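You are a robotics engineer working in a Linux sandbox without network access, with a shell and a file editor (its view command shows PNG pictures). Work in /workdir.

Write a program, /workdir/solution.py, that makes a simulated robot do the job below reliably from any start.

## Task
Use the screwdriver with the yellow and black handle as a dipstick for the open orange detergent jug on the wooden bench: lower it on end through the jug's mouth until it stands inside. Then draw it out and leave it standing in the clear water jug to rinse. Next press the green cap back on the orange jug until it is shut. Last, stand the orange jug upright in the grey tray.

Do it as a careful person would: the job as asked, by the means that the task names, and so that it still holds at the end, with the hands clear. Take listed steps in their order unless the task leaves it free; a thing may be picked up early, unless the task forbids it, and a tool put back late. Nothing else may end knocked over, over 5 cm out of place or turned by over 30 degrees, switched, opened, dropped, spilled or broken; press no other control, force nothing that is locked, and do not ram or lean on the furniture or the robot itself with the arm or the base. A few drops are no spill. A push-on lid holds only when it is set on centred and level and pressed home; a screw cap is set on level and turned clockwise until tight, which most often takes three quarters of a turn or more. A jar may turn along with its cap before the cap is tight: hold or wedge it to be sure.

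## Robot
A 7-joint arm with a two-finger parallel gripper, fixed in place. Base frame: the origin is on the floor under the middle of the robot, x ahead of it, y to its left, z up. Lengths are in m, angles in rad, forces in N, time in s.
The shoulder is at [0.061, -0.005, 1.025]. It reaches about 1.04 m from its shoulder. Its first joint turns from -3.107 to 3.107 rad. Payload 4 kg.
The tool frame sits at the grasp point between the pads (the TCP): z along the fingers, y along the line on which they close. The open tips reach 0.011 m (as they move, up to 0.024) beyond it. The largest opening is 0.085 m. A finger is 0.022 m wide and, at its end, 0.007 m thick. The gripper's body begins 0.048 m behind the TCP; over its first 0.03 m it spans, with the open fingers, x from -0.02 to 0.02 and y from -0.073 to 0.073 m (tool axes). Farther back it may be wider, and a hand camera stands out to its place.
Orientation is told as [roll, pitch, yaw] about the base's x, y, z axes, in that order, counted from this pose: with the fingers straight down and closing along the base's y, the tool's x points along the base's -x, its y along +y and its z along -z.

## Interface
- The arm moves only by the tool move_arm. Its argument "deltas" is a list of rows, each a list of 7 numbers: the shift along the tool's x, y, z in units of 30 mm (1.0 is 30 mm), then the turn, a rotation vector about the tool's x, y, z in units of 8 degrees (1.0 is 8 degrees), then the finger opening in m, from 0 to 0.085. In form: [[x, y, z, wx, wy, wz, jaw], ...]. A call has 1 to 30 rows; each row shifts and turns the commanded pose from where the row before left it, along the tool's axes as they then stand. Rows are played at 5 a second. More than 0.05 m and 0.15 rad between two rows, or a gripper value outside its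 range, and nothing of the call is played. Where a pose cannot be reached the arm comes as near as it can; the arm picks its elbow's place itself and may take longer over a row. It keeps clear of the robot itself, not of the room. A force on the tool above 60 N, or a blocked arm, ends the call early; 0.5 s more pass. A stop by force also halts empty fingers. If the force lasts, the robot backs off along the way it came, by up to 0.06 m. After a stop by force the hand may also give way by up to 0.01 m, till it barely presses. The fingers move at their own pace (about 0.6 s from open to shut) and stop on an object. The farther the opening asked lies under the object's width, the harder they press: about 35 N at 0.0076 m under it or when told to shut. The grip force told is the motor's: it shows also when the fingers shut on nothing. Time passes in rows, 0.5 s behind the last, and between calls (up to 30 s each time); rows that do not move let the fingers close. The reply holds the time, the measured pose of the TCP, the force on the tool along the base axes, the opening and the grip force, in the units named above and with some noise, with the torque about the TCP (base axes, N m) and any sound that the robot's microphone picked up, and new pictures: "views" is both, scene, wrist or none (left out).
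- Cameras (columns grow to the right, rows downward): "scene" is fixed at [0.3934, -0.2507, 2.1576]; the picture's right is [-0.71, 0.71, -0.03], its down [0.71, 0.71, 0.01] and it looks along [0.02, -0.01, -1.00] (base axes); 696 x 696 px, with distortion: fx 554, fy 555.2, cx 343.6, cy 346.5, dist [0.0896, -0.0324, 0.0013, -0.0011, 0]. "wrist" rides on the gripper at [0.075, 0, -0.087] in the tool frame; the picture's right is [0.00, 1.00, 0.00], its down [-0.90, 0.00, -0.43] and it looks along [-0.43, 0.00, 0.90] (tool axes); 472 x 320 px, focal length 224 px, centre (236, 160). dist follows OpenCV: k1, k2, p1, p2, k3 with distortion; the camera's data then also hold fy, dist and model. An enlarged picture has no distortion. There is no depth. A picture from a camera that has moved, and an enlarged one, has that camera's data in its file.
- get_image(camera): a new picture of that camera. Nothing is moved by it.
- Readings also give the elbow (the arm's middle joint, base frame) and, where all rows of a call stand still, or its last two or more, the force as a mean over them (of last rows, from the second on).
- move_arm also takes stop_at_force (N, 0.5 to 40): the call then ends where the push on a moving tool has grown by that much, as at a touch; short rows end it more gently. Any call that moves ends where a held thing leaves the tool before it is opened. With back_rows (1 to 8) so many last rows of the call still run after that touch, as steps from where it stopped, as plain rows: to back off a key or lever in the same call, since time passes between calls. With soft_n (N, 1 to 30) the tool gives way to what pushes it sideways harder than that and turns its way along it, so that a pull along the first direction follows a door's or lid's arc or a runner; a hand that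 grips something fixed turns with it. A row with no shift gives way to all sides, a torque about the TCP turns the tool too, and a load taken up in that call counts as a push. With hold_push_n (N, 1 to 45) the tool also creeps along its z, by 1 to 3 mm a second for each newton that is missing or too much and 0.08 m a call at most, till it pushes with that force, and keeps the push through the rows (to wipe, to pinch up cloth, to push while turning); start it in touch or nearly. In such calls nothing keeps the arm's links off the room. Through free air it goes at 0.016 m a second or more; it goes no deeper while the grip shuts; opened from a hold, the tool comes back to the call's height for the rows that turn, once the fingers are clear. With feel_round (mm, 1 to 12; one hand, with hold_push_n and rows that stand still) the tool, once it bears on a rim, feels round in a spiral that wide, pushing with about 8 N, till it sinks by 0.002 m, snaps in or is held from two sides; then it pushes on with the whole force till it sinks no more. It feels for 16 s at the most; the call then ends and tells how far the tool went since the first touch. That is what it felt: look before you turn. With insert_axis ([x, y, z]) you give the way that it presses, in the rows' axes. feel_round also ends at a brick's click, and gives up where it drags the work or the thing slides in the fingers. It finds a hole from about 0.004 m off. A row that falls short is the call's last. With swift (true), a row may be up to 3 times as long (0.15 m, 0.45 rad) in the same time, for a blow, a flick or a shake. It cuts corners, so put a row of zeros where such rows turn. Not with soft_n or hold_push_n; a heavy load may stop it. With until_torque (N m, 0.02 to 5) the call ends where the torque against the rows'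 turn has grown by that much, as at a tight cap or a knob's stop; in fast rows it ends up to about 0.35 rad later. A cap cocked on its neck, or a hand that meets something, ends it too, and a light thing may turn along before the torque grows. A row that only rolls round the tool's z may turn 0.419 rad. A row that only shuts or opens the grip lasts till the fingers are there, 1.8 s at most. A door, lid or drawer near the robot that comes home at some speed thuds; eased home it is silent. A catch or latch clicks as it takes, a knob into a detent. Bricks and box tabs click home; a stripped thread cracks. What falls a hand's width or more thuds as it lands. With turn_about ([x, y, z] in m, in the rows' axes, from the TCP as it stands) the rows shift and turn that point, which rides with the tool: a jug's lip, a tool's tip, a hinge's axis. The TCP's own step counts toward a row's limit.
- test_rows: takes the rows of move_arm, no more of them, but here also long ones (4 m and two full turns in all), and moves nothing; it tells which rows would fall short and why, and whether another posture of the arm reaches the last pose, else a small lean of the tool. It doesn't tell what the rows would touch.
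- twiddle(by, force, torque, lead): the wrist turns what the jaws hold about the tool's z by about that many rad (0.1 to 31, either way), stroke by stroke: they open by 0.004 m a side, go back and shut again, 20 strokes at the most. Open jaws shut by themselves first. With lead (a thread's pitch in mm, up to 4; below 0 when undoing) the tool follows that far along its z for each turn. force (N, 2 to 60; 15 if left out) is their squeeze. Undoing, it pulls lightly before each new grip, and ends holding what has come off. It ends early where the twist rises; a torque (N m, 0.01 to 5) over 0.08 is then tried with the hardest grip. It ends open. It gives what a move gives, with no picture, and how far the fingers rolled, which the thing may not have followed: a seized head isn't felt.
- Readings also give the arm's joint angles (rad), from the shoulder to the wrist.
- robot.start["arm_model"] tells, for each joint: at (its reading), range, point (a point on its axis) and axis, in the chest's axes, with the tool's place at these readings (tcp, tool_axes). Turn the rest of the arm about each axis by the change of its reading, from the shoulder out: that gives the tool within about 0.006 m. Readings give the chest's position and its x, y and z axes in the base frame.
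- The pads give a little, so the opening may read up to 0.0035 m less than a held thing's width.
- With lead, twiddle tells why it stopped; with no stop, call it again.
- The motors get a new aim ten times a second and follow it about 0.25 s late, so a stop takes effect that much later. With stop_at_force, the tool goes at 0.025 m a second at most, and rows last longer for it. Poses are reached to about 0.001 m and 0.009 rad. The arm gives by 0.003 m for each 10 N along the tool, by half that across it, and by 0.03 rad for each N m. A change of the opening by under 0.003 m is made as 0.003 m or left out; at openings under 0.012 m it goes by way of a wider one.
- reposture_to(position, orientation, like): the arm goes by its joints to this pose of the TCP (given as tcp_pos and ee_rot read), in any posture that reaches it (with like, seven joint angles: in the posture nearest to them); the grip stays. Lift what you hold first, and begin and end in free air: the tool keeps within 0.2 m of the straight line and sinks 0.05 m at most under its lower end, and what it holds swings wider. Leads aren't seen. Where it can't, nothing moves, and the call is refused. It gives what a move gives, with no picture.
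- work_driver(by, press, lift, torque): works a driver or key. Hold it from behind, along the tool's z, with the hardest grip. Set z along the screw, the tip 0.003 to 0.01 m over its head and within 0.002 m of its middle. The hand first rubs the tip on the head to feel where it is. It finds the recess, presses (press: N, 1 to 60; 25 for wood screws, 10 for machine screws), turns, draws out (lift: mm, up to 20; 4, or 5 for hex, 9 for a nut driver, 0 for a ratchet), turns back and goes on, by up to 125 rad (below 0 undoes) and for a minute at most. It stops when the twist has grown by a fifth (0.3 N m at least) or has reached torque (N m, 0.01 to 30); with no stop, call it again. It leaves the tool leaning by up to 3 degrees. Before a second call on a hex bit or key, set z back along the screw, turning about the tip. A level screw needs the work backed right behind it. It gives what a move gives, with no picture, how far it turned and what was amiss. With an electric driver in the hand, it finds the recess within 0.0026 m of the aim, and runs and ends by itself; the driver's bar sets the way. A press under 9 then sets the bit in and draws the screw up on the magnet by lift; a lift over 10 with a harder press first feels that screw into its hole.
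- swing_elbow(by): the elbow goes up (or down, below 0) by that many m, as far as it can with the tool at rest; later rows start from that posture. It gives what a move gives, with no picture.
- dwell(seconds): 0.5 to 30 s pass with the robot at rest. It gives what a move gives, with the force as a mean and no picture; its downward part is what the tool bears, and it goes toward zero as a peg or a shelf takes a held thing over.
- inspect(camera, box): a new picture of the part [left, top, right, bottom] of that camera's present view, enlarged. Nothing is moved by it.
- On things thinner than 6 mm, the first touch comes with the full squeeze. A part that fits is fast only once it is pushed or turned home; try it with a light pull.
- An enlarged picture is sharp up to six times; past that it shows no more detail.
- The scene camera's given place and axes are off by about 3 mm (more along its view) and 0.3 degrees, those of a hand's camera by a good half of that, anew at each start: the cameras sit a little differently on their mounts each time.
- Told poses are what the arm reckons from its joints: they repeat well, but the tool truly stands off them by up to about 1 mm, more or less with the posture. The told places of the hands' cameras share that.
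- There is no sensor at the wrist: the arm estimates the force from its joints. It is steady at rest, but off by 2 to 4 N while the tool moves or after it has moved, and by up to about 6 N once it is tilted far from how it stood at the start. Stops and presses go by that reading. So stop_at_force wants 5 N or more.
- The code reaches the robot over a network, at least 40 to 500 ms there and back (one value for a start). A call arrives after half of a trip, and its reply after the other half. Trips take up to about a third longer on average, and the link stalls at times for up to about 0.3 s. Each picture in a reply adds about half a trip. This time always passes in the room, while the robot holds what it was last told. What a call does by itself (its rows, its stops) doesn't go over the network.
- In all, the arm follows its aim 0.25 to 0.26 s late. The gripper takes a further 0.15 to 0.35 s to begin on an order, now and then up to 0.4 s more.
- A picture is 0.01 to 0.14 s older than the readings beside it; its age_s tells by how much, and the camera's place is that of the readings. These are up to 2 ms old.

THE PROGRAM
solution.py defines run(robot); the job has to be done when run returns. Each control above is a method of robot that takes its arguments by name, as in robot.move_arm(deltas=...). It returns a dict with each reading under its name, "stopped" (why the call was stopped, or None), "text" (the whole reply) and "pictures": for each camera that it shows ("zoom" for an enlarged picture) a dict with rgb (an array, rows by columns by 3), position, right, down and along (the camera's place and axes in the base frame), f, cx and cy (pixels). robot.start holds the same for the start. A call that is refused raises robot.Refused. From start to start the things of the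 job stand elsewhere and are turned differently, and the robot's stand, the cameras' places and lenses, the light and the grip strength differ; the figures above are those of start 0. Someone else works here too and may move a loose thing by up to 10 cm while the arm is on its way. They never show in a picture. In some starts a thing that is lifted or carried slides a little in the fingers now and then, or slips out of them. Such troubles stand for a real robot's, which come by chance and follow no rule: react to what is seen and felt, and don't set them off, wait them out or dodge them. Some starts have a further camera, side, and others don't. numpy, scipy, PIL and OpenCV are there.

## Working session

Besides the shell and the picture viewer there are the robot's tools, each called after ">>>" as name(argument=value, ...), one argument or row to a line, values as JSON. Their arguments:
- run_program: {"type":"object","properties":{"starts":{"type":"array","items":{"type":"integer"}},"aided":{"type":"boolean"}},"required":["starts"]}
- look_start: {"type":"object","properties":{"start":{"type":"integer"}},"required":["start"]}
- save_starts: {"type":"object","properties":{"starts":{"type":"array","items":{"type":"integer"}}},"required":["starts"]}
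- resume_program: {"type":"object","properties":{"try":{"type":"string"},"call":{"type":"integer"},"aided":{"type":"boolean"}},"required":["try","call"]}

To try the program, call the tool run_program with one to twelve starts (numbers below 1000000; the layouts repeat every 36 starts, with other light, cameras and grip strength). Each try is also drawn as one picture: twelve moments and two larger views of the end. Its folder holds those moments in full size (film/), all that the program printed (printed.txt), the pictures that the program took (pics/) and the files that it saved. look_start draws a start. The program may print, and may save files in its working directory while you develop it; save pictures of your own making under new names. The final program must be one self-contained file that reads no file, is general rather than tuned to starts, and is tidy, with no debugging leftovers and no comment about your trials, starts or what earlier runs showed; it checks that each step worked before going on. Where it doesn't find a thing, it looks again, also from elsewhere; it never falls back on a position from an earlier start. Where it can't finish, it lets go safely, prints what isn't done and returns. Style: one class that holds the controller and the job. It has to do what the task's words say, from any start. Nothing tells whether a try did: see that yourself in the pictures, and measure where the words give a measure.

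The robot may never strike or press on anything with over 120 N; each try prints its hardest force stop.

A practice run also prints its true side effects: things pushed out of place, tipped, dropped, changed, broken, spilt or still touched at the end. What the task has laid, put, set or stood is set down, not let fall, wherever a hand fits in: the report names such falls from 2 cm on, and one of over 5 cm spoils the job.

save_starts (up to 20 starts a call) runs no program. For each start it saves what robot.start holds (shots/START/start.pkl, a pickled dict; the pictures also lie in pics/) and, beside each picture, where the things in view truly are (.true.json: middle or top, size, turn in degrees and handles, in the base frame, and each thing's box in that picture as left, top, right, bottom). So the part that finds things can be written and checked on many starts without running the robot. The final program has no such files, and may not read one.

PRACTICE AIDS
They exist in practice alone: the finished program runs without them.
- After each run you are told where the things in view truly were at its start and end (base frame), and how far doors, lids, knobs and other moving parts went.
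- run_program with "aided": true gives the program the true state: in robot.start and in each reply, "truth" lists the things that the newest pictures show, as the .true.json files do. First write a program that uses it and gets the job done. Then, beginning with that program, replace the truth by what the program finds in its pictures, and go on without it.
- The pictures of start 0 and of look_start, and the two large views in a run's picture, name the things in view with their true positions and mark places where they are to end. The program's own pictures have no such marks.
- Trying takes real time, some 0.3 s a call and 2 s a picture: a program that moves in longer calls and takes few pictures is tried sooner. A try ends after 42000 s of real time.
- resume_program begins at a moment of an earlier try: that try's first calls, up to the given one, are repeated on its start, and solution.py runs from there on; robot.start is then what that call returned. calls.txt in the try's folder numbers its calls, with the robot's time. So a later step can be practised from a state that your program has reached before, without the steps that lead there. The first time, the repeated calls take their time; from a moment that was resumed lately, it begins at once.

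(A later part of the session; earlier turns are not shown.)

View /workdir/viz/s.jpg

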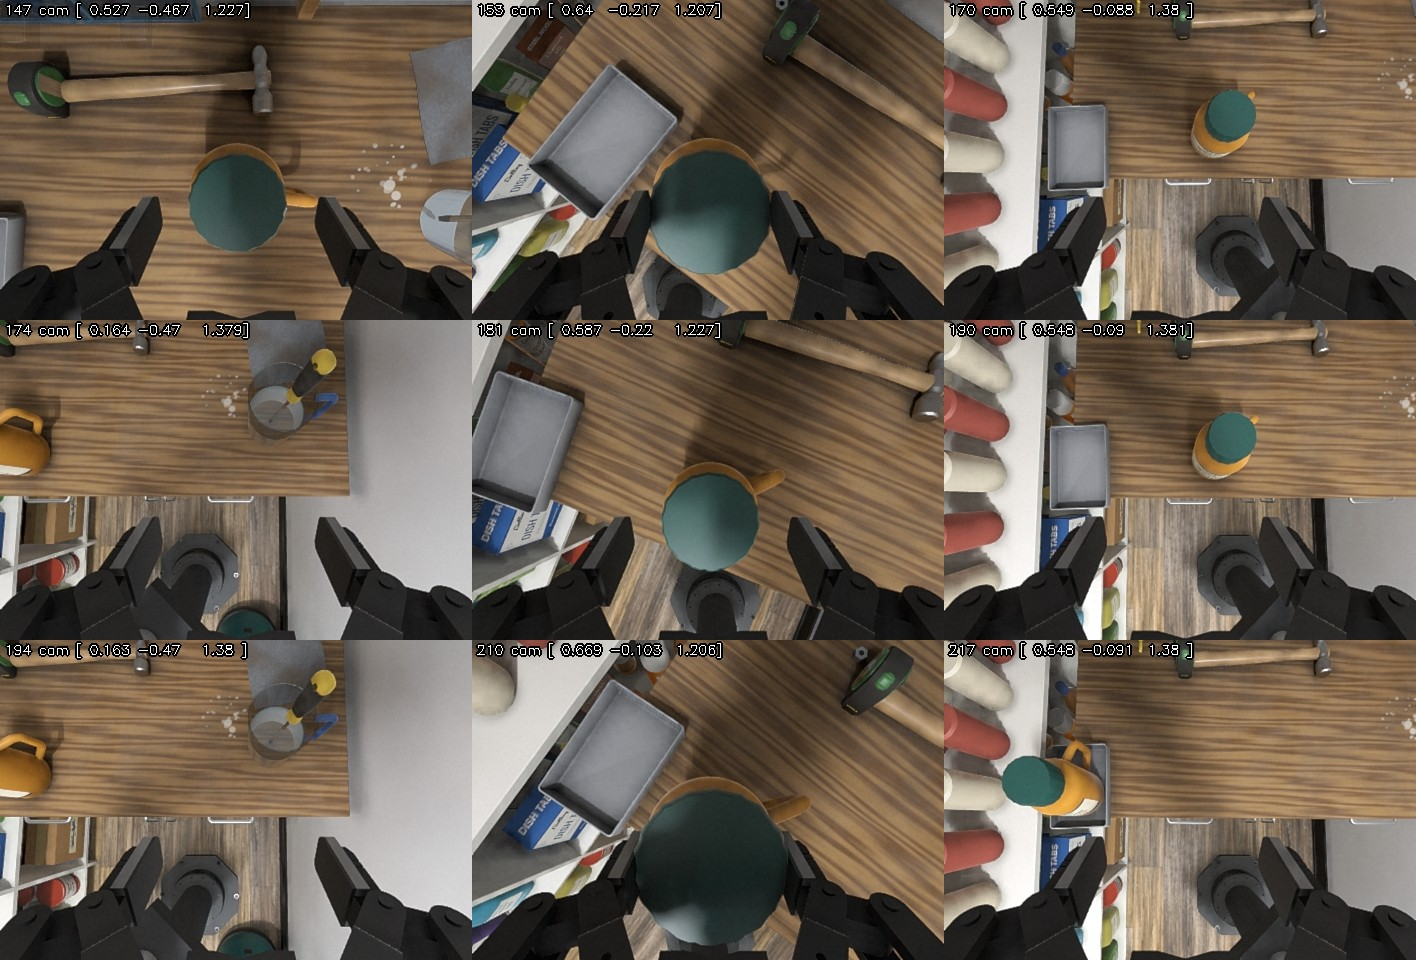

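```bash
cd /workdir; wc -l dev/sol.py; sed -n 1,330p dev/sol.py
```

```text
1286 dev/sol.py
"""Dip the screwdriver in the detergent jug, rinse it, shut the jug and stand it in the tray.

Things are found with the wrist camera: each has a model of coloured convex parts, which is
fitted to the pictures. Moves are planned with a model of the hand made of balls.

A pose is (x, y, z, heading, tilt). For the tool, the heading is that of its camera side, and a
tilt swings the fingers from straight down toward it. For a thing, the heading is that of its x
axis, and a tilt raises that axis.
"""
import contextlib
import itertools
import re

import cv2
import numpy as np
from scipy.spatial.transform import Rotation

UP = np.array([0, 0, 1.0])
RISE = np.array([0, 0, 1.0, 0, 0])


def heading(angle):
    return np.stack([np.cos(angle), np.sin(angle), np.zeros_like(angle)], -1)


def wrap(angle):
    return (angle + np.pi) % (2 * np.pi) - np.pi


def tool_axes(pose):
    """The tool's x, y and z as columns, for one pose or an array of poses."""
    level, tilt = heading(pose[..., 3]), pose[..., 4:5]
    return np.stack([level * np.cos(tilt) + UP * np.sin(tilt), heading(pose[..., 3] - np.pi / 2),
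                     level * np.sin(tilt) - UP * np.cos(tilt)], -1)


def thing_axes(pose):
    return tool_axes(pose) * (1, -1, -1)


def place(pose, points):
    """Where points of a thing's model lie in the base frame."""
    return pose[:3] + np.asarray(points) @ thing_axes(pose).T


def middle_of(name, pose):
    return place(pose, np.mean(BULK[name], 0)[:3])


def bearing(point):
    return np.arctan2(point[..., 1] - SHOULDER[1], point[..., 0] - SHOULDER[0])


def apart(a, b):
    return np.linalg.norm(a[..., :2] - b[..., :2], axis=-1)


def span(a, b):
    """The length of the way between two poses, with their turns counted in."""
    shift, turn = (b - a)[..., :3], (b - a)[..., 3:]
    return np.linalg.norm(shift, axis=-1) + 0.2 * np.linalg.norm(turn, axis=-1)


def crowding(room):
    """The cost of having little room round the arm."""
    return np.where(room > 0.004, 30 * np.maximum(0.035 - room, 0), np.inf)


def hold_on(tool, pose):
    return np.r_[(pose - tool)[:3] @ tool_axes(tool), wrap((pose - tool)[3:])]


def carried(tool, hold):
    return tool + np.r_[tool_axes(tool) @ hold[:3], hold[3:]]


def tool_for(pose, hold):
    """The tool's pose that brings what it holds so to this pose, with the wrist least wound."""
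    tool = pose - hold * (0, 0, 0, 1, 1)
    tool[..., :3] -= tool_axes(tool) @ hold[:3]
    tool[..., 3] = bearing(tool) + wrap(tool[..., 3] - bearing(tool))
    tool[..., 4] = wrap(tool[..., 4])
    return tool


def on_end(pose):
    """Whether a thing's x axis is upright: a standing screwdriver, or a cap on its side."""
    return abs(np.sin(pose[4])) > 0.8


def facing(pose, azimuth):
    """The same pose of a round thing, told with this heading."""
    return np.r_[pose[:3], azimuth, pose[4] * np.copysign(1, np.cos(pose[3] - azimuth))]


def squared(pose, tool):
    """A lying screwdriver's pose once the pads have turned it square to them."""
    turn = wrap(2 * (tool[3] - pose[3])) / 2
    offset = Rotation.from_rotvec(turn * UP).apply((pose - tool)[:3])
    return np.r_[tool[:3] + offset, pose[3] + turn, pose[4]]


def rested(name, pose):
    """The nearest pose in which a thing rests on the bench."""
    tilt = np.pi / 2 * np.round(pose[4] / (np.pi / 2)) if name == CAP else 0
    height = PATCH[name][3] + CAP_RADIUS * abs(np.sin(tilt)) + CAP_HEIGHT * (np.cos(tilt) < -0.5)
    return np.r_[pose[:2], TOP + height, pose[3], tilt]


def drawn_back(tool):
    return tool - np.r_[0.08 * tool_axes(tool)[:, 2], 0, 0]


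def lathe(*profile, axis=2, square=0.0):
    """Corners of a round (or squarish) solid with these pairs of height and radius."""
    a = np.linspace(0, 2 * np.pi, 24, endpoint=False)
    ring = heading(a) * (1 + square * np.sin(2 * a[:, None]) ** 2)
    return np.roll(np.vstack([ring * r + UP * h for h, r in profile]), axis - 2, 1)


def block(xs, ys, zs=(0,)):
    return np.array(list(itertools.product(xs, ys, zs)), float)


def bars(radius, *corners):
    """The pieces of a handle that runs through these (x, z) corners."""
    knob = radius * np.vstack([np.eye(3), -np.eye(3)])
    return [np.vstack([knob + (x, 0, z) for x, z in pair]) for pair in zip(corners, corners[1:])]


# The robot. A hold is a pose relative to the tool: a place in its axes, then two angles added.
SHOULDER = np.array([0.06, 0, 1.025])
UPPER_ARM, FOREARM, HAND = 0.421, 0.314, 0.3095
OPEN, AJAR = 0.085, 0.065
LOOK_DOWN = 0.45  # the tilt at which the camera looks straight down
CAMERA = np.array([0.075, 0, -0.087, 0, 0])
FINGERTIP = np.array([-0.009, 0, 0.024, 0, 0])  # the lower edge of the shut, tilted fingers
HAND_BALLS = [(0, 0, -0.075, 0.03), (0, 0, -0.1, 0.04), (0, 0, -0.14, 0.042), (0, 0, -0.18, 0.042),
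              (0, 0, -0.22, 0.042), (0, 0, -0.26, 0.048), (0, 0, -0.31, 0.065),
              (-0.035, 0, -0.105, 0.03), (0.083, 0, -0.1, 0.025), (0.055, 0, -0.115, 0.015),
              (0.062, 0.025, -0.15, 0.028), (0.062, -0.025, -0.15, 0.028)]
# The left finger's outline in the picture, at openings of 0.085 m and 0.033 m.
FINGER_OUTLINE = np.array([
    [(0, 275), (25, 260), (60, 262), (88, 243), (118, 206), (142, 190), (154, 192), (159, 218),
     (132, 283), (131, 320), (0, 320)],
    [(0, 318), (112, 232), (150, 234), (166, 215), (178, 188), (195, 182), (203, 186), (204, 215),
     (196, 262), (193, 320), (0, 320)]], float)

# The work place. The bench's own frame sits at the middle of its front edge, x toward the wall.
TOP = 0.88
BENCH_SIDE = np.array([0.32, -0.32, TOP, -np.pi / 4, 0])  # where the first look for it goes
FURNITURE = np.array([  # boxes as x, y and z ranges in that frame
    (0, 0.5, -0.52, 0.52, -1, 0),  # bench
    (0.293, 0.5, -0.3, 0.35, 0, 0.035), (0.273, 0.5, 0.05, 0.4, 0, 0.07),  # tools at its back
    (0.363, 0.5, 0.01, 0.51, 0.165, 0.46),  # cabinet
    (0.393, 0.5, -0.52, -0.01, 0.12, 0.39), (0.233, 0.5, -0.6, 0.6, 0.7, 1.4),  # shelves
    (0.498, 2, -2, 2, -1, 2), (-2, 2, -2, -0.57, -1, 2), (-2, 2, 0.575, 2, -1, 2)])  # walls, rack
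SURVEYS = [[(0, 0.27, 0.5), (0, 0, 0.5), (0, -0.27, 0.5)],  # camera places in that frame
           [(0.12, -0.33, 0.44), (0.12, -0.11, 0.44), (0.12, 0.11, 0.44), (0.12, 0.33, 0.44)]]

# The things. Jugs have their handle along x. The screwdriver's origin is in its yellow butt.
JUG, WATER, CAP, TRAY, DRIVER = 'orange jug', 'water jug', 'cap', 'tray', 'screwdriver'
BUTT, BENCH = 'butt', 'bench'
THINGS = (JUG, TRAY, WATER, CAP, DRIVER)
FLOOR = 0.004  # thickness of the jugs' and the tray's bottoms
RIM = {JUG: 0.165, WATER: 0.15}
LEAN = {JUG: np.radians(7.5), WATER: np.radians(18)}  # of the screwdriver when it rests on the rim
TIP_OFFSET = 0.014  # from the jug's axis to the tip of the leaning screwdriver
SEAT = 0.152  # height of the cap's foot when it sits on the neck
CAP_RADIUS, CAP_HEIGHT, CAP_GRIP = 0.036, 0.038, 0.024
TURNING = (0.97, 0.97 - np.pi / 2)  # the tool's tilts at the ends of a quarter turn of the cap
# The cap's way onto the neck: its foot's height over the rim, its lead and its tilt.
CAPPING = [(0.03, 0, 0), (0.024, -0.015, 0.42), (0.002, -0.015, 0.42), (0.002, 0.001, 0.42),
           (0.001, 0.005, 0.2), (-0.005, 0.007, 0), (-0.006, 0.004, 0), (SEAT - RIM[JUG], 0.004, 0)]
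COLLAR, LENGTH = 0.095, 0.211  # from the screwdriver's origin to its collar and its tip
BUTT_HOLD = np.array([0.0227, 0, 0.0024, 0, np.radians(25)])
# Where, from its butt, a lying screwdriver may be taken to move it, and what each place costs.
DEPTHS = {0.044: 0, 0.03: 0.03, 0.122: 1, 0.155: 1.5}
WIDTH, OPENING = {DRIVER: 0.0335, CAP: 0.072}, {DRIVER: AJAR, CAP: OPEN}
SHAFT_WIDTH = 0.006

COLOURS = {'none': 0, 'blank': 0, 'orange': 1, 'yellow': 2, 'black': 0.7, 'steel': 0.5, 'green': 1,
           'blue': 3, 'water': 1, 'grey': 1, 'wood': 1, 'other': 1}  # with their weights in a fit
CODE = {colour: i for i, colour in enumerate(COLOURS)}
WEIGHTS = np.array(list(COLOURS.values()), np.float32)
YELLOW_BUTT = lathe((0.005, 0.005), (0.002, 0.0105), (-0.004, 0.016), (-0.014, 0.0175),
                    axis=0, square=0.06) * (1, 1, 0.93)
PARTS = {
    JUG: [('orange', lathe((0, 0.045), (0.006, 0.048), (0.115, 0.048), (0.147, 0.03))),
          ('orange', lathe((0.147, 0.0295), (0.165, 0.0295))), ('blank', lathe((0.165, 0.028)))]
    + [('orange', bar) for bar in bars(0.0065, (0.045, 0.11), (0.085, 0.103), (0.085, 0.04),
                                       (0.045, 0.03))],
    WATER: [('water', lathe((0.07, 0.051), (0.077, 0.053)))]
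    + [('blue', bar) for bar in bars(0.006, (0.06, 0.131), (0.094, 0.13), (0.093, 0.037),
                                     (0.056, 0.036))],
    CAP: [('green', lathe((0, CAP_RADIUS), (CAP_HEIGHT, 0.034)))],
    TRAY: [('grey', block((-0.09, 0.09), (-0.06, 0.06), (0, 0.03)))],
    DRIVER: [('yellow', YELLOW_BUTT),
             ('black', lathe((-0.015, 0.0175), (-0.04, 0.0177), (-0.076, 0.0098),
                             axis=0, square=0.06) * (1, 1, 0.93)),
             ('yellow', lathe((-0.077, 0.0114), (-0.097, 0.0114), (-0.101, 0.009), axis=0)),
             ('steel', lathe((-0.101, 0.003), (-0.207, 0.003), axis=0))],
    BUTT: [('yellow', YELLOW_BUTT)],
    BENCH: [('wood', block((0, 0.33), (-0.52, 0.52))), ('other', block((-0.06, 0), (-0.52, 0.52)))]
    + [('other', block((0, 0.33), (0.52 * s, 0.56 * s))) for s in (-1, 1)]}
# How a thing is first spotted: the colour, height and radius of a patch, and its origin's height.
PATCH = {JUG: ('orange', 0.09, 0.035, 0), WATER: ('water', 0.07, 0.03, 0),
         CAP: ('green', 0.025, 0.02, 0), TRAY: ('grey', 0.015, 0.04, 0),
         DRIVER: ('yellow', 0.016, 0.008, 0.0155), BUTT: ('yellow', 0.205, 0.008, 0.209)}
# The colour that must end at a thing's outline, and how much it counts where it doesn't.
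HALO = {JUG: ('orange', 1), WATER: ('blue', 1), CAP: ('green', 1), TRAY: ('grey', 2),
        DRIVER: ('black', 1), BUTT: ('yellow', 1)}
BULK = {  # balls that stand for a thing in planning
    JUG: [(0, 0, 0.05, 0.05), (0, 0, 0.105, 0.049), (0, 0, 0.142, 0.034), (0.075, 0, 0.105, 0.02)],
    WATER: [(0, 0, 0.105, 0.05), (0.082, 0, 0.128, 0.02)]
    + [(*(0.042 * heading(a))[:2], 0.137, 0.02) for a in np.arange(12) * np.pi / 6],
    CAP: [(0, 0, 0.019, 0.038)],
    TRAY: [(x, y, 0.012, 0.036) for x in (-0.06, -0.02, 0.02, 0.06) for y in (-0.03, 0.03)],
    DRIVER: [(-x, 0, 0, 0.019 if x < 0.1 else 0.008) for x in np.linspace(0.005, 0.205, 9)]}
GOOD_MATCH, SURE_MATCH = 0.35, {JUG: 0.5, WATER: 0.85}
REACH = {JUG: 0.2, WATER: 0.2, TRAY: 0.2}  # how far from its last place a thing is looked for
SLIDE, TURN, LIFT = 0.008 * np.eye(5)[:2], 0.12 * np.eye(5)[3:4], 0.004 * np.eye(5)[2:3]
MARGIN = 0.022  # kept round the arm on its way
ATTEMPTS = 16


class DetergentJob:
    """The controller and the job. A step that goes wrong raises RuntimeError and is tried again."""

    def __init__(self, robot):
        self.robot = robot
        self.reading = robot.start
        self.jaw = OPEN
        roll = robot.start['joint angles'][6]
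        self.pose = np.array([0, 0, 0, bearing(np.array(robot.start['tcp_pos'])) + roll, 0])
        self.rebase()
        self.random = np.random.default_rng(0)
        self.bench = BENCH_SIDE
        self.wood = None  # the bench's colour, against which all others are judged
        self.mount = np.zeros(3)  # correction of the camera's place, in the tool's axes
        self.things = {}  # poses at which things last rested
        self.held = {}  # holds of what is carried
        self.skew = 0.0  # the held screwdriver's angle toward the tool's y
        self.level = False  # whether the load has to stay level and low
        self.dipped = self.rinsing = self.shut = self.stowed = False

    # ---- The job ----

    def run(self):
        troubles = []
        for _ in range(ATTEMPTS):
            try:
                self.get_clear()
                if troubles[-3:] == 3 * troubles[-1:]:
                    self.let_go_below()
                elif troubles[-2:] == 2 * troubles[-1:] or self.level:
                    self.put_down()  # another hold may do better
                self.survey()
                if not self.steps_left():
                    return
                for step, _ in self.steps_left():
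                    step()
            except (RuntimeError, self.robot.Refused) as trouble:
                print(f'Trouble: {trouble}')
                troubles.append(str(trouble))
                if troubles[-5:] == 5 * troubles[-1:]:
                    break
        self.give_up()

    def steps_left(self):
        steps = [(self.dipped, self.dip, 'standing the screwdriver in the orange jug'),
                 (self.rinsing, self.rinse, 'standing the screwdriver in the water jug'),
                 (self.shut, self.shut_jug, 'pressing the cap shut'),
                 (self.stowed, self.stow_jug, 'standing the orange jug in the tray')]
        return [(step, text) for done, step, text in steps if not done]

    def dip(self):
        self.stand_driver_in(JUG)
        self.dipped = True

    def rinse(self):
        self.stand_driver_in(WATER)
        self.rinsing = True

    def shut_jug(self):
        if not self.cap_is_seated():
            if CAP not in self.held:
                self.take_cap()
            self.set_cap_on()
        self.press_cap()

    def stow_jug(self):
        self.look_down_at(TRAY)
        self.look_aslant_at(JUG)
        _, grasp = self.approach(CAP, self.plan_jug_grasp)
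        if not self.cap_is_on():
            raise RuntimeError('the jug is not seen under its cap')
        self.things[JUG][:2] = self.things[CAP][:2]
        self.lower(grasp)
        self.take(CAP, JUG, level=True)
        self.move(self.pose + 0.04 * RISE, step=0.006)
        self.set_down(self.carry_to_tray(), OPEN)
        self.move(self.pose + 0.06 * RISE)
        self.stowed = True

    def get_clear(self):
        """Rises from wherever a step ended."""
        self.rebase()
        heights = np.arange(0, 0.25, 0.03)
        room = self.clearance(self.pose + np.outer(heights, RISE))
        if room[0] < 0.02:
            self.feel(self.pose + heights[np.argmax(np.minimum(room, 0.025))] * RISE, 15)
        if not self.held:
            self.grip(OPEN)

    def give_up(self):
        for step in (self.get_clear, self.put_down, self.let_go_below):
            try:
                step()
            except (RuntimeError, self.robot.Refused) as trouble:
                print(f'Trouble: {trouble}')
        for _, text in self.steps_left():
            print(f'Not done: {text}')

    # ---- The screwdriver ----

    def take_driver(self):
        jug = self.driver_stands_in()
        if jug:
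            self.draw_driver_from(jug)
```

```bash
cd /workdir; sed -n 330,800p dev/sol.py
```

```text
            self.draw_driver_from(jug)
        else:
            self.pick_up(DRIVER, self.plan_lying_grasp)
            self.move(self.pose + 0.04 * RISE, step=0.012)
        self.fit_held(self.look())

    def draw_driver_from(self, jug):
        self.grip(AJAR)
        _, grasp = self.approach(DRIVER, lambda: self.plan_standing_grasp(jug))
        self.lower(grasp)
        pose = self.things[DRIVER]
        lean = (np.pi / 2 - pose[4]) * np.cos(pose[3] - grasp[3])
        self.things[DRIVER] = np.r_[pose[:3], grasp[3], np.pi / 2 - lean]
        self.take(DRIVER)
        self.lower(self.upright_in(jug, grasp[3], 0.025), 10)
        self.lower(self.upright_in(jug, grasp[3], RIM[jug] + 0.025), 10)

    def plan_lying_grasp(self):
        """A grasp by the butt or, where there is no room for it, a move to where there is."""
        pose = self.things[DRIVER]
        grasp = tool_for(pose, BUTT_HOLD)
        room = self.sweep([grasp + 0.06 * RISE, grasp], skip=[DRIVER]).min()
        if room >= 0.015:
            return [grasp + 0.06 * RISE, grasp]
        moves = [(4 + crowding(room), [grasp])]
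        spots = self.spots_for(DRIVER, 0)
        later = self.room_to_stand(tool_for(spots, BUTT_HOLD), {DRIVER: BUTT_HOLD})
        spots, later = (each[np.argsort(-later)[:600]] for each in (spots, later))
        worth = crowding(later - 0.008) + 5 * np.maximum(0.1 - self.on_bench(spots[:, :3])[:, 0], 0)
        for skew, depth, turn, tilt in itertools.product((0, 0.5, -0.5), DEPTHS, (0, np.pi),
                                                         (0, 0.2, -0.2, 0.45, 0.7)):
            grasp = tool_for(np.r_[place(pose, (-depth, 0, 0)), pose[3] + turn + skew, tilt],
                             np.array([0, 0, 0.011, 0, 0]))
            room = self.sweep([grasp + 0.06 * RISE, grasp], skip=[DRIVER]).min()
            cost = 4 * abs(skew) + 0.3 * abs(tilt) + DEPTHS[depth] + crowding(room + 0.004)
            if cost < min(each for each, _ in moves):
                hold = hold_on(grasp, squared(pose, grasp))
                more, goal = self.best_shift(DRIVER, grasp, hold, spots, worth)
                moves.append((cost + more, [grasp, goal]))
        cost, path = min(moves, key=lambda move: move[0])
        if np.isinf(cost):
            raise RuntimeError('no room to take the screwdriver')
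        return [path[0] + 0.06 * RISE, *path]

    def plan_standing_grasp(self, jug):
        pose = self.things[DRIVER]
        paths, costs = [], []
        for azimuth in np.r_[self.headings(pose), self.pose[3]]:
            lean = (np.pi / 2 - pose[4]) * heading(pose[3] - azimuth)
            grasp = tool_for(np.r_[pose[:3], azimuth, np.pi / 2 - lean[0]], BUTT_HOLD)
            paths.append([drawn_back(grasp), grasp, grasp + (RIM[jug] + 0.025) * RISE])
            costs.append(5 * abs(lean[1]) + span(self.pose, paths[-1][0]))
        return self.choose(paths, costs, skip=[DRIVER, jug])[:2]

    def upright_in(self, jug, azimuth, height, lean=0.0, offset=0.0):
        """The tool's pose that has the screwdriver's tip at this height in the jug."""
        tip = self.things[jug][:3] + height * UP - offset * heading(azimuth)
        butt = tip + LENGTH * (np.cos(lean) * UP + np.sin(lean) * heading(azimuth))
        butt += self.skew * (LENGTH - max(RIM[jug] - height, 0)) * heading(azimuth + np.pi / 2)
        return tool_for(np.r_[butt, azimuth, np.pi / 2 - lean], self.held[DRIVER])

    def plan_insertion(self, jug):
        paths, costs = [], []
        for azimuth in self.headings(self.things[jug]):
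            rest = self.upright_in(jug, azimuth, FLOOR, LEAN[jug], TIP_OFFSET)
            paths.append([self.upright_in(jug, azimuth, RIM[jug] + 0.025),
                          self.upright_in(jug, azimuth, 0.09), rest, drawn_back(rest)])
            aside = abs(azimuth - bearing(self.things[jug]))
            costs.append(0.5 * abs(aside - 0.5) + 0.1 * abs(azimuth - self.pose[3]))
        return self.choose(paths, costs, skip=[jug], low=True)

    def stand_driver_in(self, jug):
        if DRIVER not in self.held:
            self.take_driver()
        for again in range(4):
            before = self.things[jug]
            self.look_aslant_at(jug)
            above = self.plan_insertion(jug)[0]
            self.travel(above)
            view = self.look()
            self.fit_held(view)
            if self.is_below(view, jug) or again and apart(before, self.things[jug]) < 0.012:
                break
        else:
            raise RuntimeError(f'the {jug} is not under the screwdriver')
        self.settle(self.upright_in(jug, above[3], RIM[jug] + 0.025))
        self.lower(self.upright_in(jug, above[3], 0.09), 6)
        rest = self.upright_in(jug, above[3], FLOOR, LEAN[jug], TIP_OFFSET)
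        self.lower(rest + 0.02 * RISE, 6)
        self.set_down(rest, AJAR)
        self.move(drawn_back(self.pose), step=0.015)
        self.observe(DRIVER)
        if self.driver_stands_in() != jug:
            raise RuntimeError(f'the screwdriver does not stand in the {jug}')

    def driver_stands_in(self):
        pose = self.things[DRIVER]
        if DRIVER not in self.held and on_end(pose):
            return min((JUG, WATER), key=lambda jug: apart(pose, self.things[jug]))

    # ---- The cap ----

    def plan_cap_grasp(self):
        pose = self.things[CAP]
        paths, costs = [], []
        for azimuth, tilt in itertools.product(self.headings(pose), (LOOK_DOWN, 0.6)):
            grasp = np.r_[pose[:3] + CAP_GRIP * UP, azimuth, tilt]
            paths.append([grasp + 0.06 * RISE, grasp])
            costs.append(0.3 * abs(azimuth - bearing(grasp)) + tilt)
        if not pose[4]:
            with contextlib.suppress(RuntimeError):
                return self.choose(paths, costs, [CAP, JUG] if self.cap_is_up() else [CAP], True)
        return self.plan_cap_move()

    def plan_cap_move(self):
        """A move of the cap to where there is room, with a quarter turn up if it has fallen."""
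        pose = self.things[CAP]
        middle = place(pose, (0, 0, CAP_GRIP if np.cos(pose[4]) > -0.5 else CAP_HEIGHT - CAP_GRIP))

        def turn_by(grasp):
            turn = sum(TURNING) - 2 * grasp[4]
            gain = np.cos(facing(pose, grasp[3])[4] + turn) - np.cos(pose[4])
            return turn * (abs(turn) > 1.5 and gain > 0.5)

        azimuths = pose[3] + np.arange(0, 6.2, np.pi if on_end(pose) else np.pi / 12)
        grasps = [tool_for(np.r_[middle, azimuth, tilt], np.zeros(5))
                  for azimuth, tilt in itertools.product(azimuths, (*TURNING, -0.3, 0, 0.3, 0.6))]
        paths = [[grasp + 0.06 * RISE, grasp] for grasp in grasps]
        costs = [span(self.pose, grasp) - 2 * abs(turn_by(grasp)) for grasp in grasps]
        above, grasp = self.choose(paths, costs, skip=[CAP], low=True)
        pose = facing(pose, grasp[3])
        hold, tilt = hold_on(grasp, pose), pose[4] + turn_by(grasp)
        spots = self.spots_for(CAP, tilt)
        level = tool_for(spots, hold) * (1, 1, 1, 1, 0)
        if np.cos(tilt) < 0.5:  # another quarter turn will follow
            tilts = TURNING[::1 if np.sin(tilt) > 0 else -1]
            regrasps = [tool_for(level + (0, 0, 0, back, each), np.zeros(5))
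                        for back, each in zip((0, np.pi), tilts)]
        else:
            regrasps = [np.c_[level[:, :3], bearing(level), np.full(len(level), LOOK_DOWN)]]
        later = np.max([self.room_to_stand(each, {}, [CAP]) for each in regrasps], 0)
        cost, goal = self.best_shift(CAP, grasp, hold, spots, crowding(later))
        if np.isinf(cost):
            raise RuntimeError('no room to move the cap')
        return [above, grasp, goal]

    def take_cap(self):
        self.pick_up(CAP, self.plan_cap_grasp)
        if self.things[CAP][2] < TOP + SEAT / 2:  # its known height shows the camera's error
            self.fit_held(self.look())
            error = carried(self.pose, self.held[CAP])[2] - TOP
            self.mount -= error * tool_axes(self.pose)[2]
        self.move(self.pose + 0.04 * RISE, step=0.012)

    def cap_over_neck(self, azimuth, height, ahead=0.0, tilt=0.0):
        foot = self.things[JUG][:3] + (RIM[JUG] + height) * UP + ahead * heading(azimuth)
        return tool_for(np.r_[foot, azimuth, tilt], self.held[CAP])

    def plan_capping(self):
        paths, costs = [], []
        for azimuth in self.headings(self.things[JUG]):
            path = [self.cap_over_neck(azimuth, *stage) for stage in CAPPING]
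            paths.append([self.cap_over_neck(azimuth, 0.04, -0.105), *path])
            costs.append(0.3 * abs(azimuth - bearing(path[0])) + 1.5 * self.hazard(paths[-1][0]))
        return self.choose(paths, costs, skip=[JUG], low=True)

    def set_cap_on(self):
        """Hooks the tilted cap's low edge over the neck, which centres it, and levels it."""
        azimuth = self.approach(JUG, self.plan_capping)[0][3]
        self.move(self.cap_over_neck(azimuth, *CAPPING[0]), step=0.02)
        self.fit_held(self.look())
        tilted, *hooking, seated = (self.cap_over_neck(azimuth, *stage) for stage in CAPPING[1:])
        self.settle(tilted)
        self.move(*hooking, step=0.008, stop_at_force=8)
        if self.feel(seated - 0.012 * RISE, 6, step=0.002):
            raise RuntimeError('the cap did not meet the neck')
        if self.pose[2] > seated[2] + 0.009:
            raise RuntimeError('the cap is caught on the rim')
        self.release(OPEN)
        self.move(self.pose + 0.06 * RISE, step=0.015)
        self.observe(CAP)
        if not self.cap_is_seated():
            raise RuntimeError('the cap does not sit on the neck')

    def plan_press(self):
        top = self.things[CAP][:3] + CAP_HEIGHT * UP
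        paths, costs = [], []
        for azimuth, tilt in itertools.product(self.headings(top), (LOOK_DOWN, 0.6)):
            touch = tool_for(np.r_[top, azimuth, tilt], FINGERTIP)
            paths.append([touch + 0.04 * RISE, touch])
            costs.append(span(self.pose, touch) + tilt)
        return self.choose(paths, costs, skip=[CAP, JUG])

    def press_cap(self):
        """Presses the middle of the cap with the shut fingers, ever harder, until it snaps."""
        above, touch = self.approach(CAP, self.plan_press)
        self.grip(0)
        if self.feel(touch - 0.012 * RISE, 6, step=0.003):
            raise RuntimeError('the fingers did not meet the cap')
        for _ in range(18):
            if self.shut or self.reading['ft_force'][2] > 48:
                break
            self.move(self.pose - 0.0025 * RISE)
        self.shut = True  # put to the proof when the jug is lifted by it
        self.move(above, step=0.015)
        self.grip(OPEN)
        self.observe(CAP)
        if not self.cap_is_on():
            raise RuntimeError('the cap did not stay on the neck')

    def cap_is_up(self):
        return CAP not in self.held and self.things[CAP][2] > TOP + SEAT / 2

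    def cap_is_on(self):
        return self.cap_is_up() and apart(self.things[CAP], self.things[JUG]) < 0.03

    def cap_is_seated(self):
        return self.cap_is_on() and self.things[CAP][2] < self.things[JUG][2] + SEAT + 0.007

    # ---- The shut jug ----

    def place_in_tray(self, start, hold):
        """The tool's best pose for standing the jug in the tray, and how awkward that is."""
        tray = self.things[TRAY]
        end, askew = block((0, np.pi), np.radians([0, 20, -20, 35, -35]))[:, :2].T
        middles = tray[:3] + FLOOR * UP - 0.015 * heading(tray[3] + end)
        goals = tool_for(np.c_[middles, tray[3] + end + askew, 0 * end], hold)
        room = self.room_to_stand(goals, {JUG: hold}, [CAP, TRAY])
        backward = ((start - tray)[:3] * heading(goals[:, 3])).sum(1) / apart(start, tray)
        costs = (0.3 * np.abs(askew) + 0.3 * np.abs(goals[:, 3] - bearing(goals))
                 + span(start, goals) + 0.5 * np.maximum(backward, 0) + crowding(room))
        return goals[np.argmin(costs)], costs.min()

    def plan_jug_grasp(self):
        jug = self.things[JUG]
        paths, costs = [], []
        for azimuth, tilt in itertools.product(self.headings(jug), (LOOK_DOWN, 0.6)):
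            grasp = np.r_[self.things[CAP][:2], jug[2] + SEAT + CAP_GRIP, azimuth, tilt]
            paths.append([grasp + 0.06 * RISE, grasp])
            costs.append(self.place_in_tray(grasp, hold_on(grasp, jug))[1]
                         + tilt + 0.3 * abs(azimuth - bearing(jug)))
        return self.choose(paths, costs, skip=[CAP, JUG])

    def carry_to_tray(self):
        """Carries the jug just over the tray's rim, with a last look at the tray from aside."""
        for _ in range(4):
            tray = self.things[TRAY]
            goal, cost = self.place_in_tray(self.pose, self.held[JUG])
            if np.isinf(cost):
                raise RuntimeError('no room for the hand at the tray')
            above = goal + 0.036 * RISE
            aside = above + (self.pose - above) * min(1, 0.16 / apart(self.pose, above))
            if self.clearance(aside[None], [TRAY]) > 0.02:
                self.travel(aside, [TRAY])
            view = self.look()
            self.check_jug_follows(view)
            self.update(view, TRAY)
            if apart(tray, self.things[TRAY]) < 0.012:
                self.travel(above, [TRAY])
                return goal
        raise RuntimeError('the tray does not stay in one place')

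    def check_jug_follows(self, view):
        left, lifted = self.things[JUG], view['held'][JUG]
        views = self.unhidden([view], JUG, left)
        if (apart(left, lifted) > 0.06 and self.match(views, JUG, left) > GOOD_MATCH
                and self.score(views, JUG, left) > self.score(views, JUG, lifted)):
            del self.held[JUG]
            raise RuntimeError('the cap came off the jug')

    def jug_is_in_tray(self):
        tray = self.things[TRAY]
        along, across, _ = np.abs((self.things[CAP] - tray)[:3] @ thing_axes(tray))
        return along < 0.05 and across < 0.02

    # ---- Handling ----

    def headings(self, point):
        return bearing(point) + np.radians(np.arange(-90, 91, 15))

    def approach(self, name, plan):
        """Goes to the start of a planned path and looks; plans anew while the thing has moved."""
        for _ in range(4):
            path, before = plan(), self.things[name]
            self.travel(path[0])
            self.observe(name)
            after = self.things[name]
            turn = (thing_axes(after) - thing_axes(before))[:, 0 if name == DRIVER else 2]
            if apart(before, after) < 0.012 and np.linalg.norm(turn) < 0.07:
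                return [pose + (after - before) * (1, 1, 0, 0, 0) for pose in path]
        raise RuntimeError(f'the {name} does not stay in one place')

    def pick_up(self, name, plan):
        """Grips a thing, having first moved it wherever the plan ends with a place for it."""
        for _ in range(5):
            self.look_down_at(name)
            self.grip(OPENING[name])
            _, grasp, *spot = self.approach(name, plan)
            self.lower(grasp)
            self.take(name, level=bool(spot))
            if not spot:
                return
            self.move(grasp + 0.04 * RISE, step=0.01)
            self.travel(spot[0] + 0.04 * RISE)
            self.set_down(spot[0], OPENING[name])
            self.move(self.pose + 0.06 * RISE)
        raise RuntimeError(f'the {name} does not come to lie as needed')

    def take(self, *names, level=False):
        opening, width = self.jaw, WIDTH[names[0]]
        if DRIVER in names and apart(self.pose, self.things[DRIVER]) > COLLAR:
            width = SHAFT_WIDTH
        if abs(self.grip(0) - width) > min(0.006, 0.6 * width):
            self.grip(opening)
            raise RuntimeError(f'the fingers missed the {names[0]}')
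        if CAP in names:
            self.things[CAP] = facing(self.things[CAP], self.pose[3])
        else:
            self.things[DRIVER] = squared(self.things[DRIVER], self.pose)
        self.held = {name: hold_on(self.pose, self.things[name]) for name in names}
        self.level, self.skew = level, 0.0

    def resting(self):
        return {name: pose for name, pose in self.things.items() if name not in self.held}

    def release(self, opening):
        self.things.update({name: carried(self.pose, hold) for name, hold in self.held.items()})
        self.held, self.level = {}, False
        self.grip(opening)

    def check_grip(self):
        left = 'left the tool' in (self.reading['stopped'] or '')
        if self.held and (left or self.reading['grip_width'] < 0.002):
            lost = ' and the '.join(self.held)
            self.release(OPEN)
            raise RuntimeError(f'the {lost} slipped from the fingers')

    def set_down(self, goal, opening):
        """Lowers the load until it bears, near the goal's height, and lets go."""
        if self.feel(goal - 0.015 * RISE, 6, step=0.002):
            self.held.pop(JUG, None)  # if it was thought to hang on its cap, it doesn't
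            raise RuntimeError('the load found nothing to stand on')
        if self.pose[2] > goal[2] + 0.018:
            raise RuntimeError('the load met something on its way down')
        self.release(opening)

    def spots_for(self, name, tilt):
        """Poses, drawn at random, in which a thing rests well on the bench with this tilt."""
        spots = self.random.uniform((0, -0.46, 0, 0, 0), (0.28, 0.46, 0, 2 * np.pi, 0), (12000, 5))
        spots[:, :3] = place(self.bench, spots[:, :3])
        spots[:, [2, 4]] = rested(name, tilt * np.eye(5)[4])[[2, 4]]
        bulk = np.array(BULK[name])
        inward = self.on_bench(spots[:, None, :3] + bulk[:, :3] @ thing_axes(spots).swapaxes(1, 2))
        return spots[(np.abs(inward[..., 0] - 0.15) + bulk[:, 3]).max(1) < 0.135]

    def best_shift(self, name, start, hold, spots, costs=0):
        """The cost and the tool's pose of the best of these spots; a low, straight way is liked."""
        goals = tool_for(spots, hold)
        costs = 1 + costs + span(start, goals) + crowding(self.room_to_stand(goals, {name: hold}))
        for i in np.argsort(costs)[:60]:
            way = np.linspace(start, goals[i], 25) + 0.04 * RISE
            if self.clearance(way, [name], True, {name: hold}).min() > MARGIN:
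                costs[i] -= 1
                break
        return costs.min(), goals[np.argmin(costs)]

    def room_to_stand(self, poses, held, skip=()):
        return np.minimum(*(self.clearance(poses + height * RISE, [*held, *skip], True, held)
                            for height in (0, 0.06)))

    def put_down(self):
        if self.held:
            name = JUG if JUG in self.held else next(iter(self.held))
            hold = self.held[name]
            spots = self.spots_for(name, carried(self.pose, hold)[4])
            cost, goal = self.best_shift(name, self.pose, hold, spots)
            if np.isinf(cost):
                raise RuntimeError(f'no room to put the {name} down')
            for pose in self.route(goal + 0.04 * RISE):
                self.lower(pose, 10)
            self.set_down(goal, OPEN)
            self.move(self.pose + 0.06 * RISE)

    def let_go_below(self):
        if self.held and not self.feel(np.r_[self.pose[:2], TOP, self.pose[3:]], 6):
            self.release(OPEN)
            self.get_clear()

    # ---- Looking ----

    def survey(self):
        """Finds the bench and all things from high up, and checks what has been done so far."""
        views, found = [], {}
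        for stations in SURVEYS:
            shots = []
            for point in place(self.bench, stations):
                self.travel(tool_for(np.r_[point, self.bench[3], 0.52], CAMERA))
                shots.append(self.shoot())
            if self.wood is None:
                self.wood = np.median(self.chroma(shots[1]['rgb'])[60:170, 100:380], (0, 1))
            views += [self.prepare(shot) for shot in shots]
            if not self.things:
                self.find_bench(views)
            found = {name: name in self.held or self.locate(views, name, REACH.get(name))
                     for name in THINGS}
            if found[DRIVER] and self.driver_stands_in():  # it hides much of that jug
                found[self.driver_stands_in()] = True
            if all(found.values()):
                self.rinsing &= self.driver_stands_in() == WATER
                self.shut &= self.cap_is_on()
                self.stowed &= self.shut and self.jug_is_in_tray()
                return
        raise RuntimeError('not seen: ' + ', '.join(name for name in found if not found[name]))

    def find_bench(self, views):
        points = place(self.bench, block(np.arange(-0.09, 0.1, 0.03), (-0.05, 0, 0.05)))
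        pose = self.best(views, BENCH, [np.r_[point, self.bench[3:]] for point in points])
        self.bench = self.refine(views, BENCH, pose, np.vstack([2 * SLIDE, TURN / 6]), 4)

    def look_at(self, name, height, backs):
        """Observes a thing from this height and one of these distances back, best the first."""
        middle = middle_of(name, self.things[name])
        paths, costs, tilts = [], [], (LOOK_DOWN, 0.6, 0.3, 0.8)
        for azimuth, tilt, back in itertools.product(self.headings(middle), tilts, backs):
            point = np.r_[middle[:2], TOP + height] - back * heading(azimuth)
            pose = tool_for(np.r_[point, azimuth, tilt], CAMERA)
            paths.append([pose])
            costs.append(abs(tilt - LOOK_DOWN) + 0.3 * abs(azimuth - bearing(middle))
                         + 5 * abs(back - backs[0]) + self.hazard(pose))
        self.travel(self.choose(paths, costs)[0])
        self.observe(name)

    def look_down_at(self, name):
        self.look_at(name, self.things[name][2] - TOP + 0.26, (0, 0.04, 0.08, 0.14))

    def look_aslant_at(self, jug):
        """Looks at a jug from where neither its cap nor a thing in the hand hides it."""
        self.look_at(jug, 0.41, (0.12, 0.15, 0.1, 0.18))

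    def observe(self, name):
        view = self.look()
        self.fit_held(view)
        if not self.update(view, name):
            raise RuntimeError(f'the {name} is not seen where it was')

    def update(self, view, name):
        """Locates this thing anew, and any other that is plainly no longer where it was."""
        for other, pose in self.resting().items():
            sight = middle_of(other, pose) - view['position']
            if other == name or on_end(pose) or np.hypot(*sight[:2]) > -1.2 * sight[2]:
                continue  # a shallow view misleads
            views = self.unhidden([view], other, pose)
            if (self.share_seen(views, other, pose) > 0.4
                    and self.match(views, other, pose) < GOOD_MATCH):
                self.locate([view], other, 0.16, least=0.6)
        return self.locate([view], name, 0.16)

    def locate(self, views, name, within=None, least=GOOD_MATCH):
        """Keeps the best fit of a thing, anywhere or this near to its last place, if it is good."""
        fits = [self.fit(views, name, pose) for pose in self.search(views, name)]
        if name == DRIVER:
            fits += self.standing_fits(views)
        if name == CAP:
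            fits += self.side_fits(views, [pose for _, pose in fits])
            fits += [self.fit(views, CAP, pose) for pose in self.search(views, CAP, SEAT)]
        if name == WATER and TRAY in self.things:  # the tray has the water's colour
            fits = [fit for fit in fits if apart(fit[1], self.things[TRAY]) > 0.08]
        last = self.things.get(name)
        if last is not None:
            fits = [fit for fit in fits if not within or apart(fit[1], last) < within]
            if on_end(last) == (name == CAP):
```

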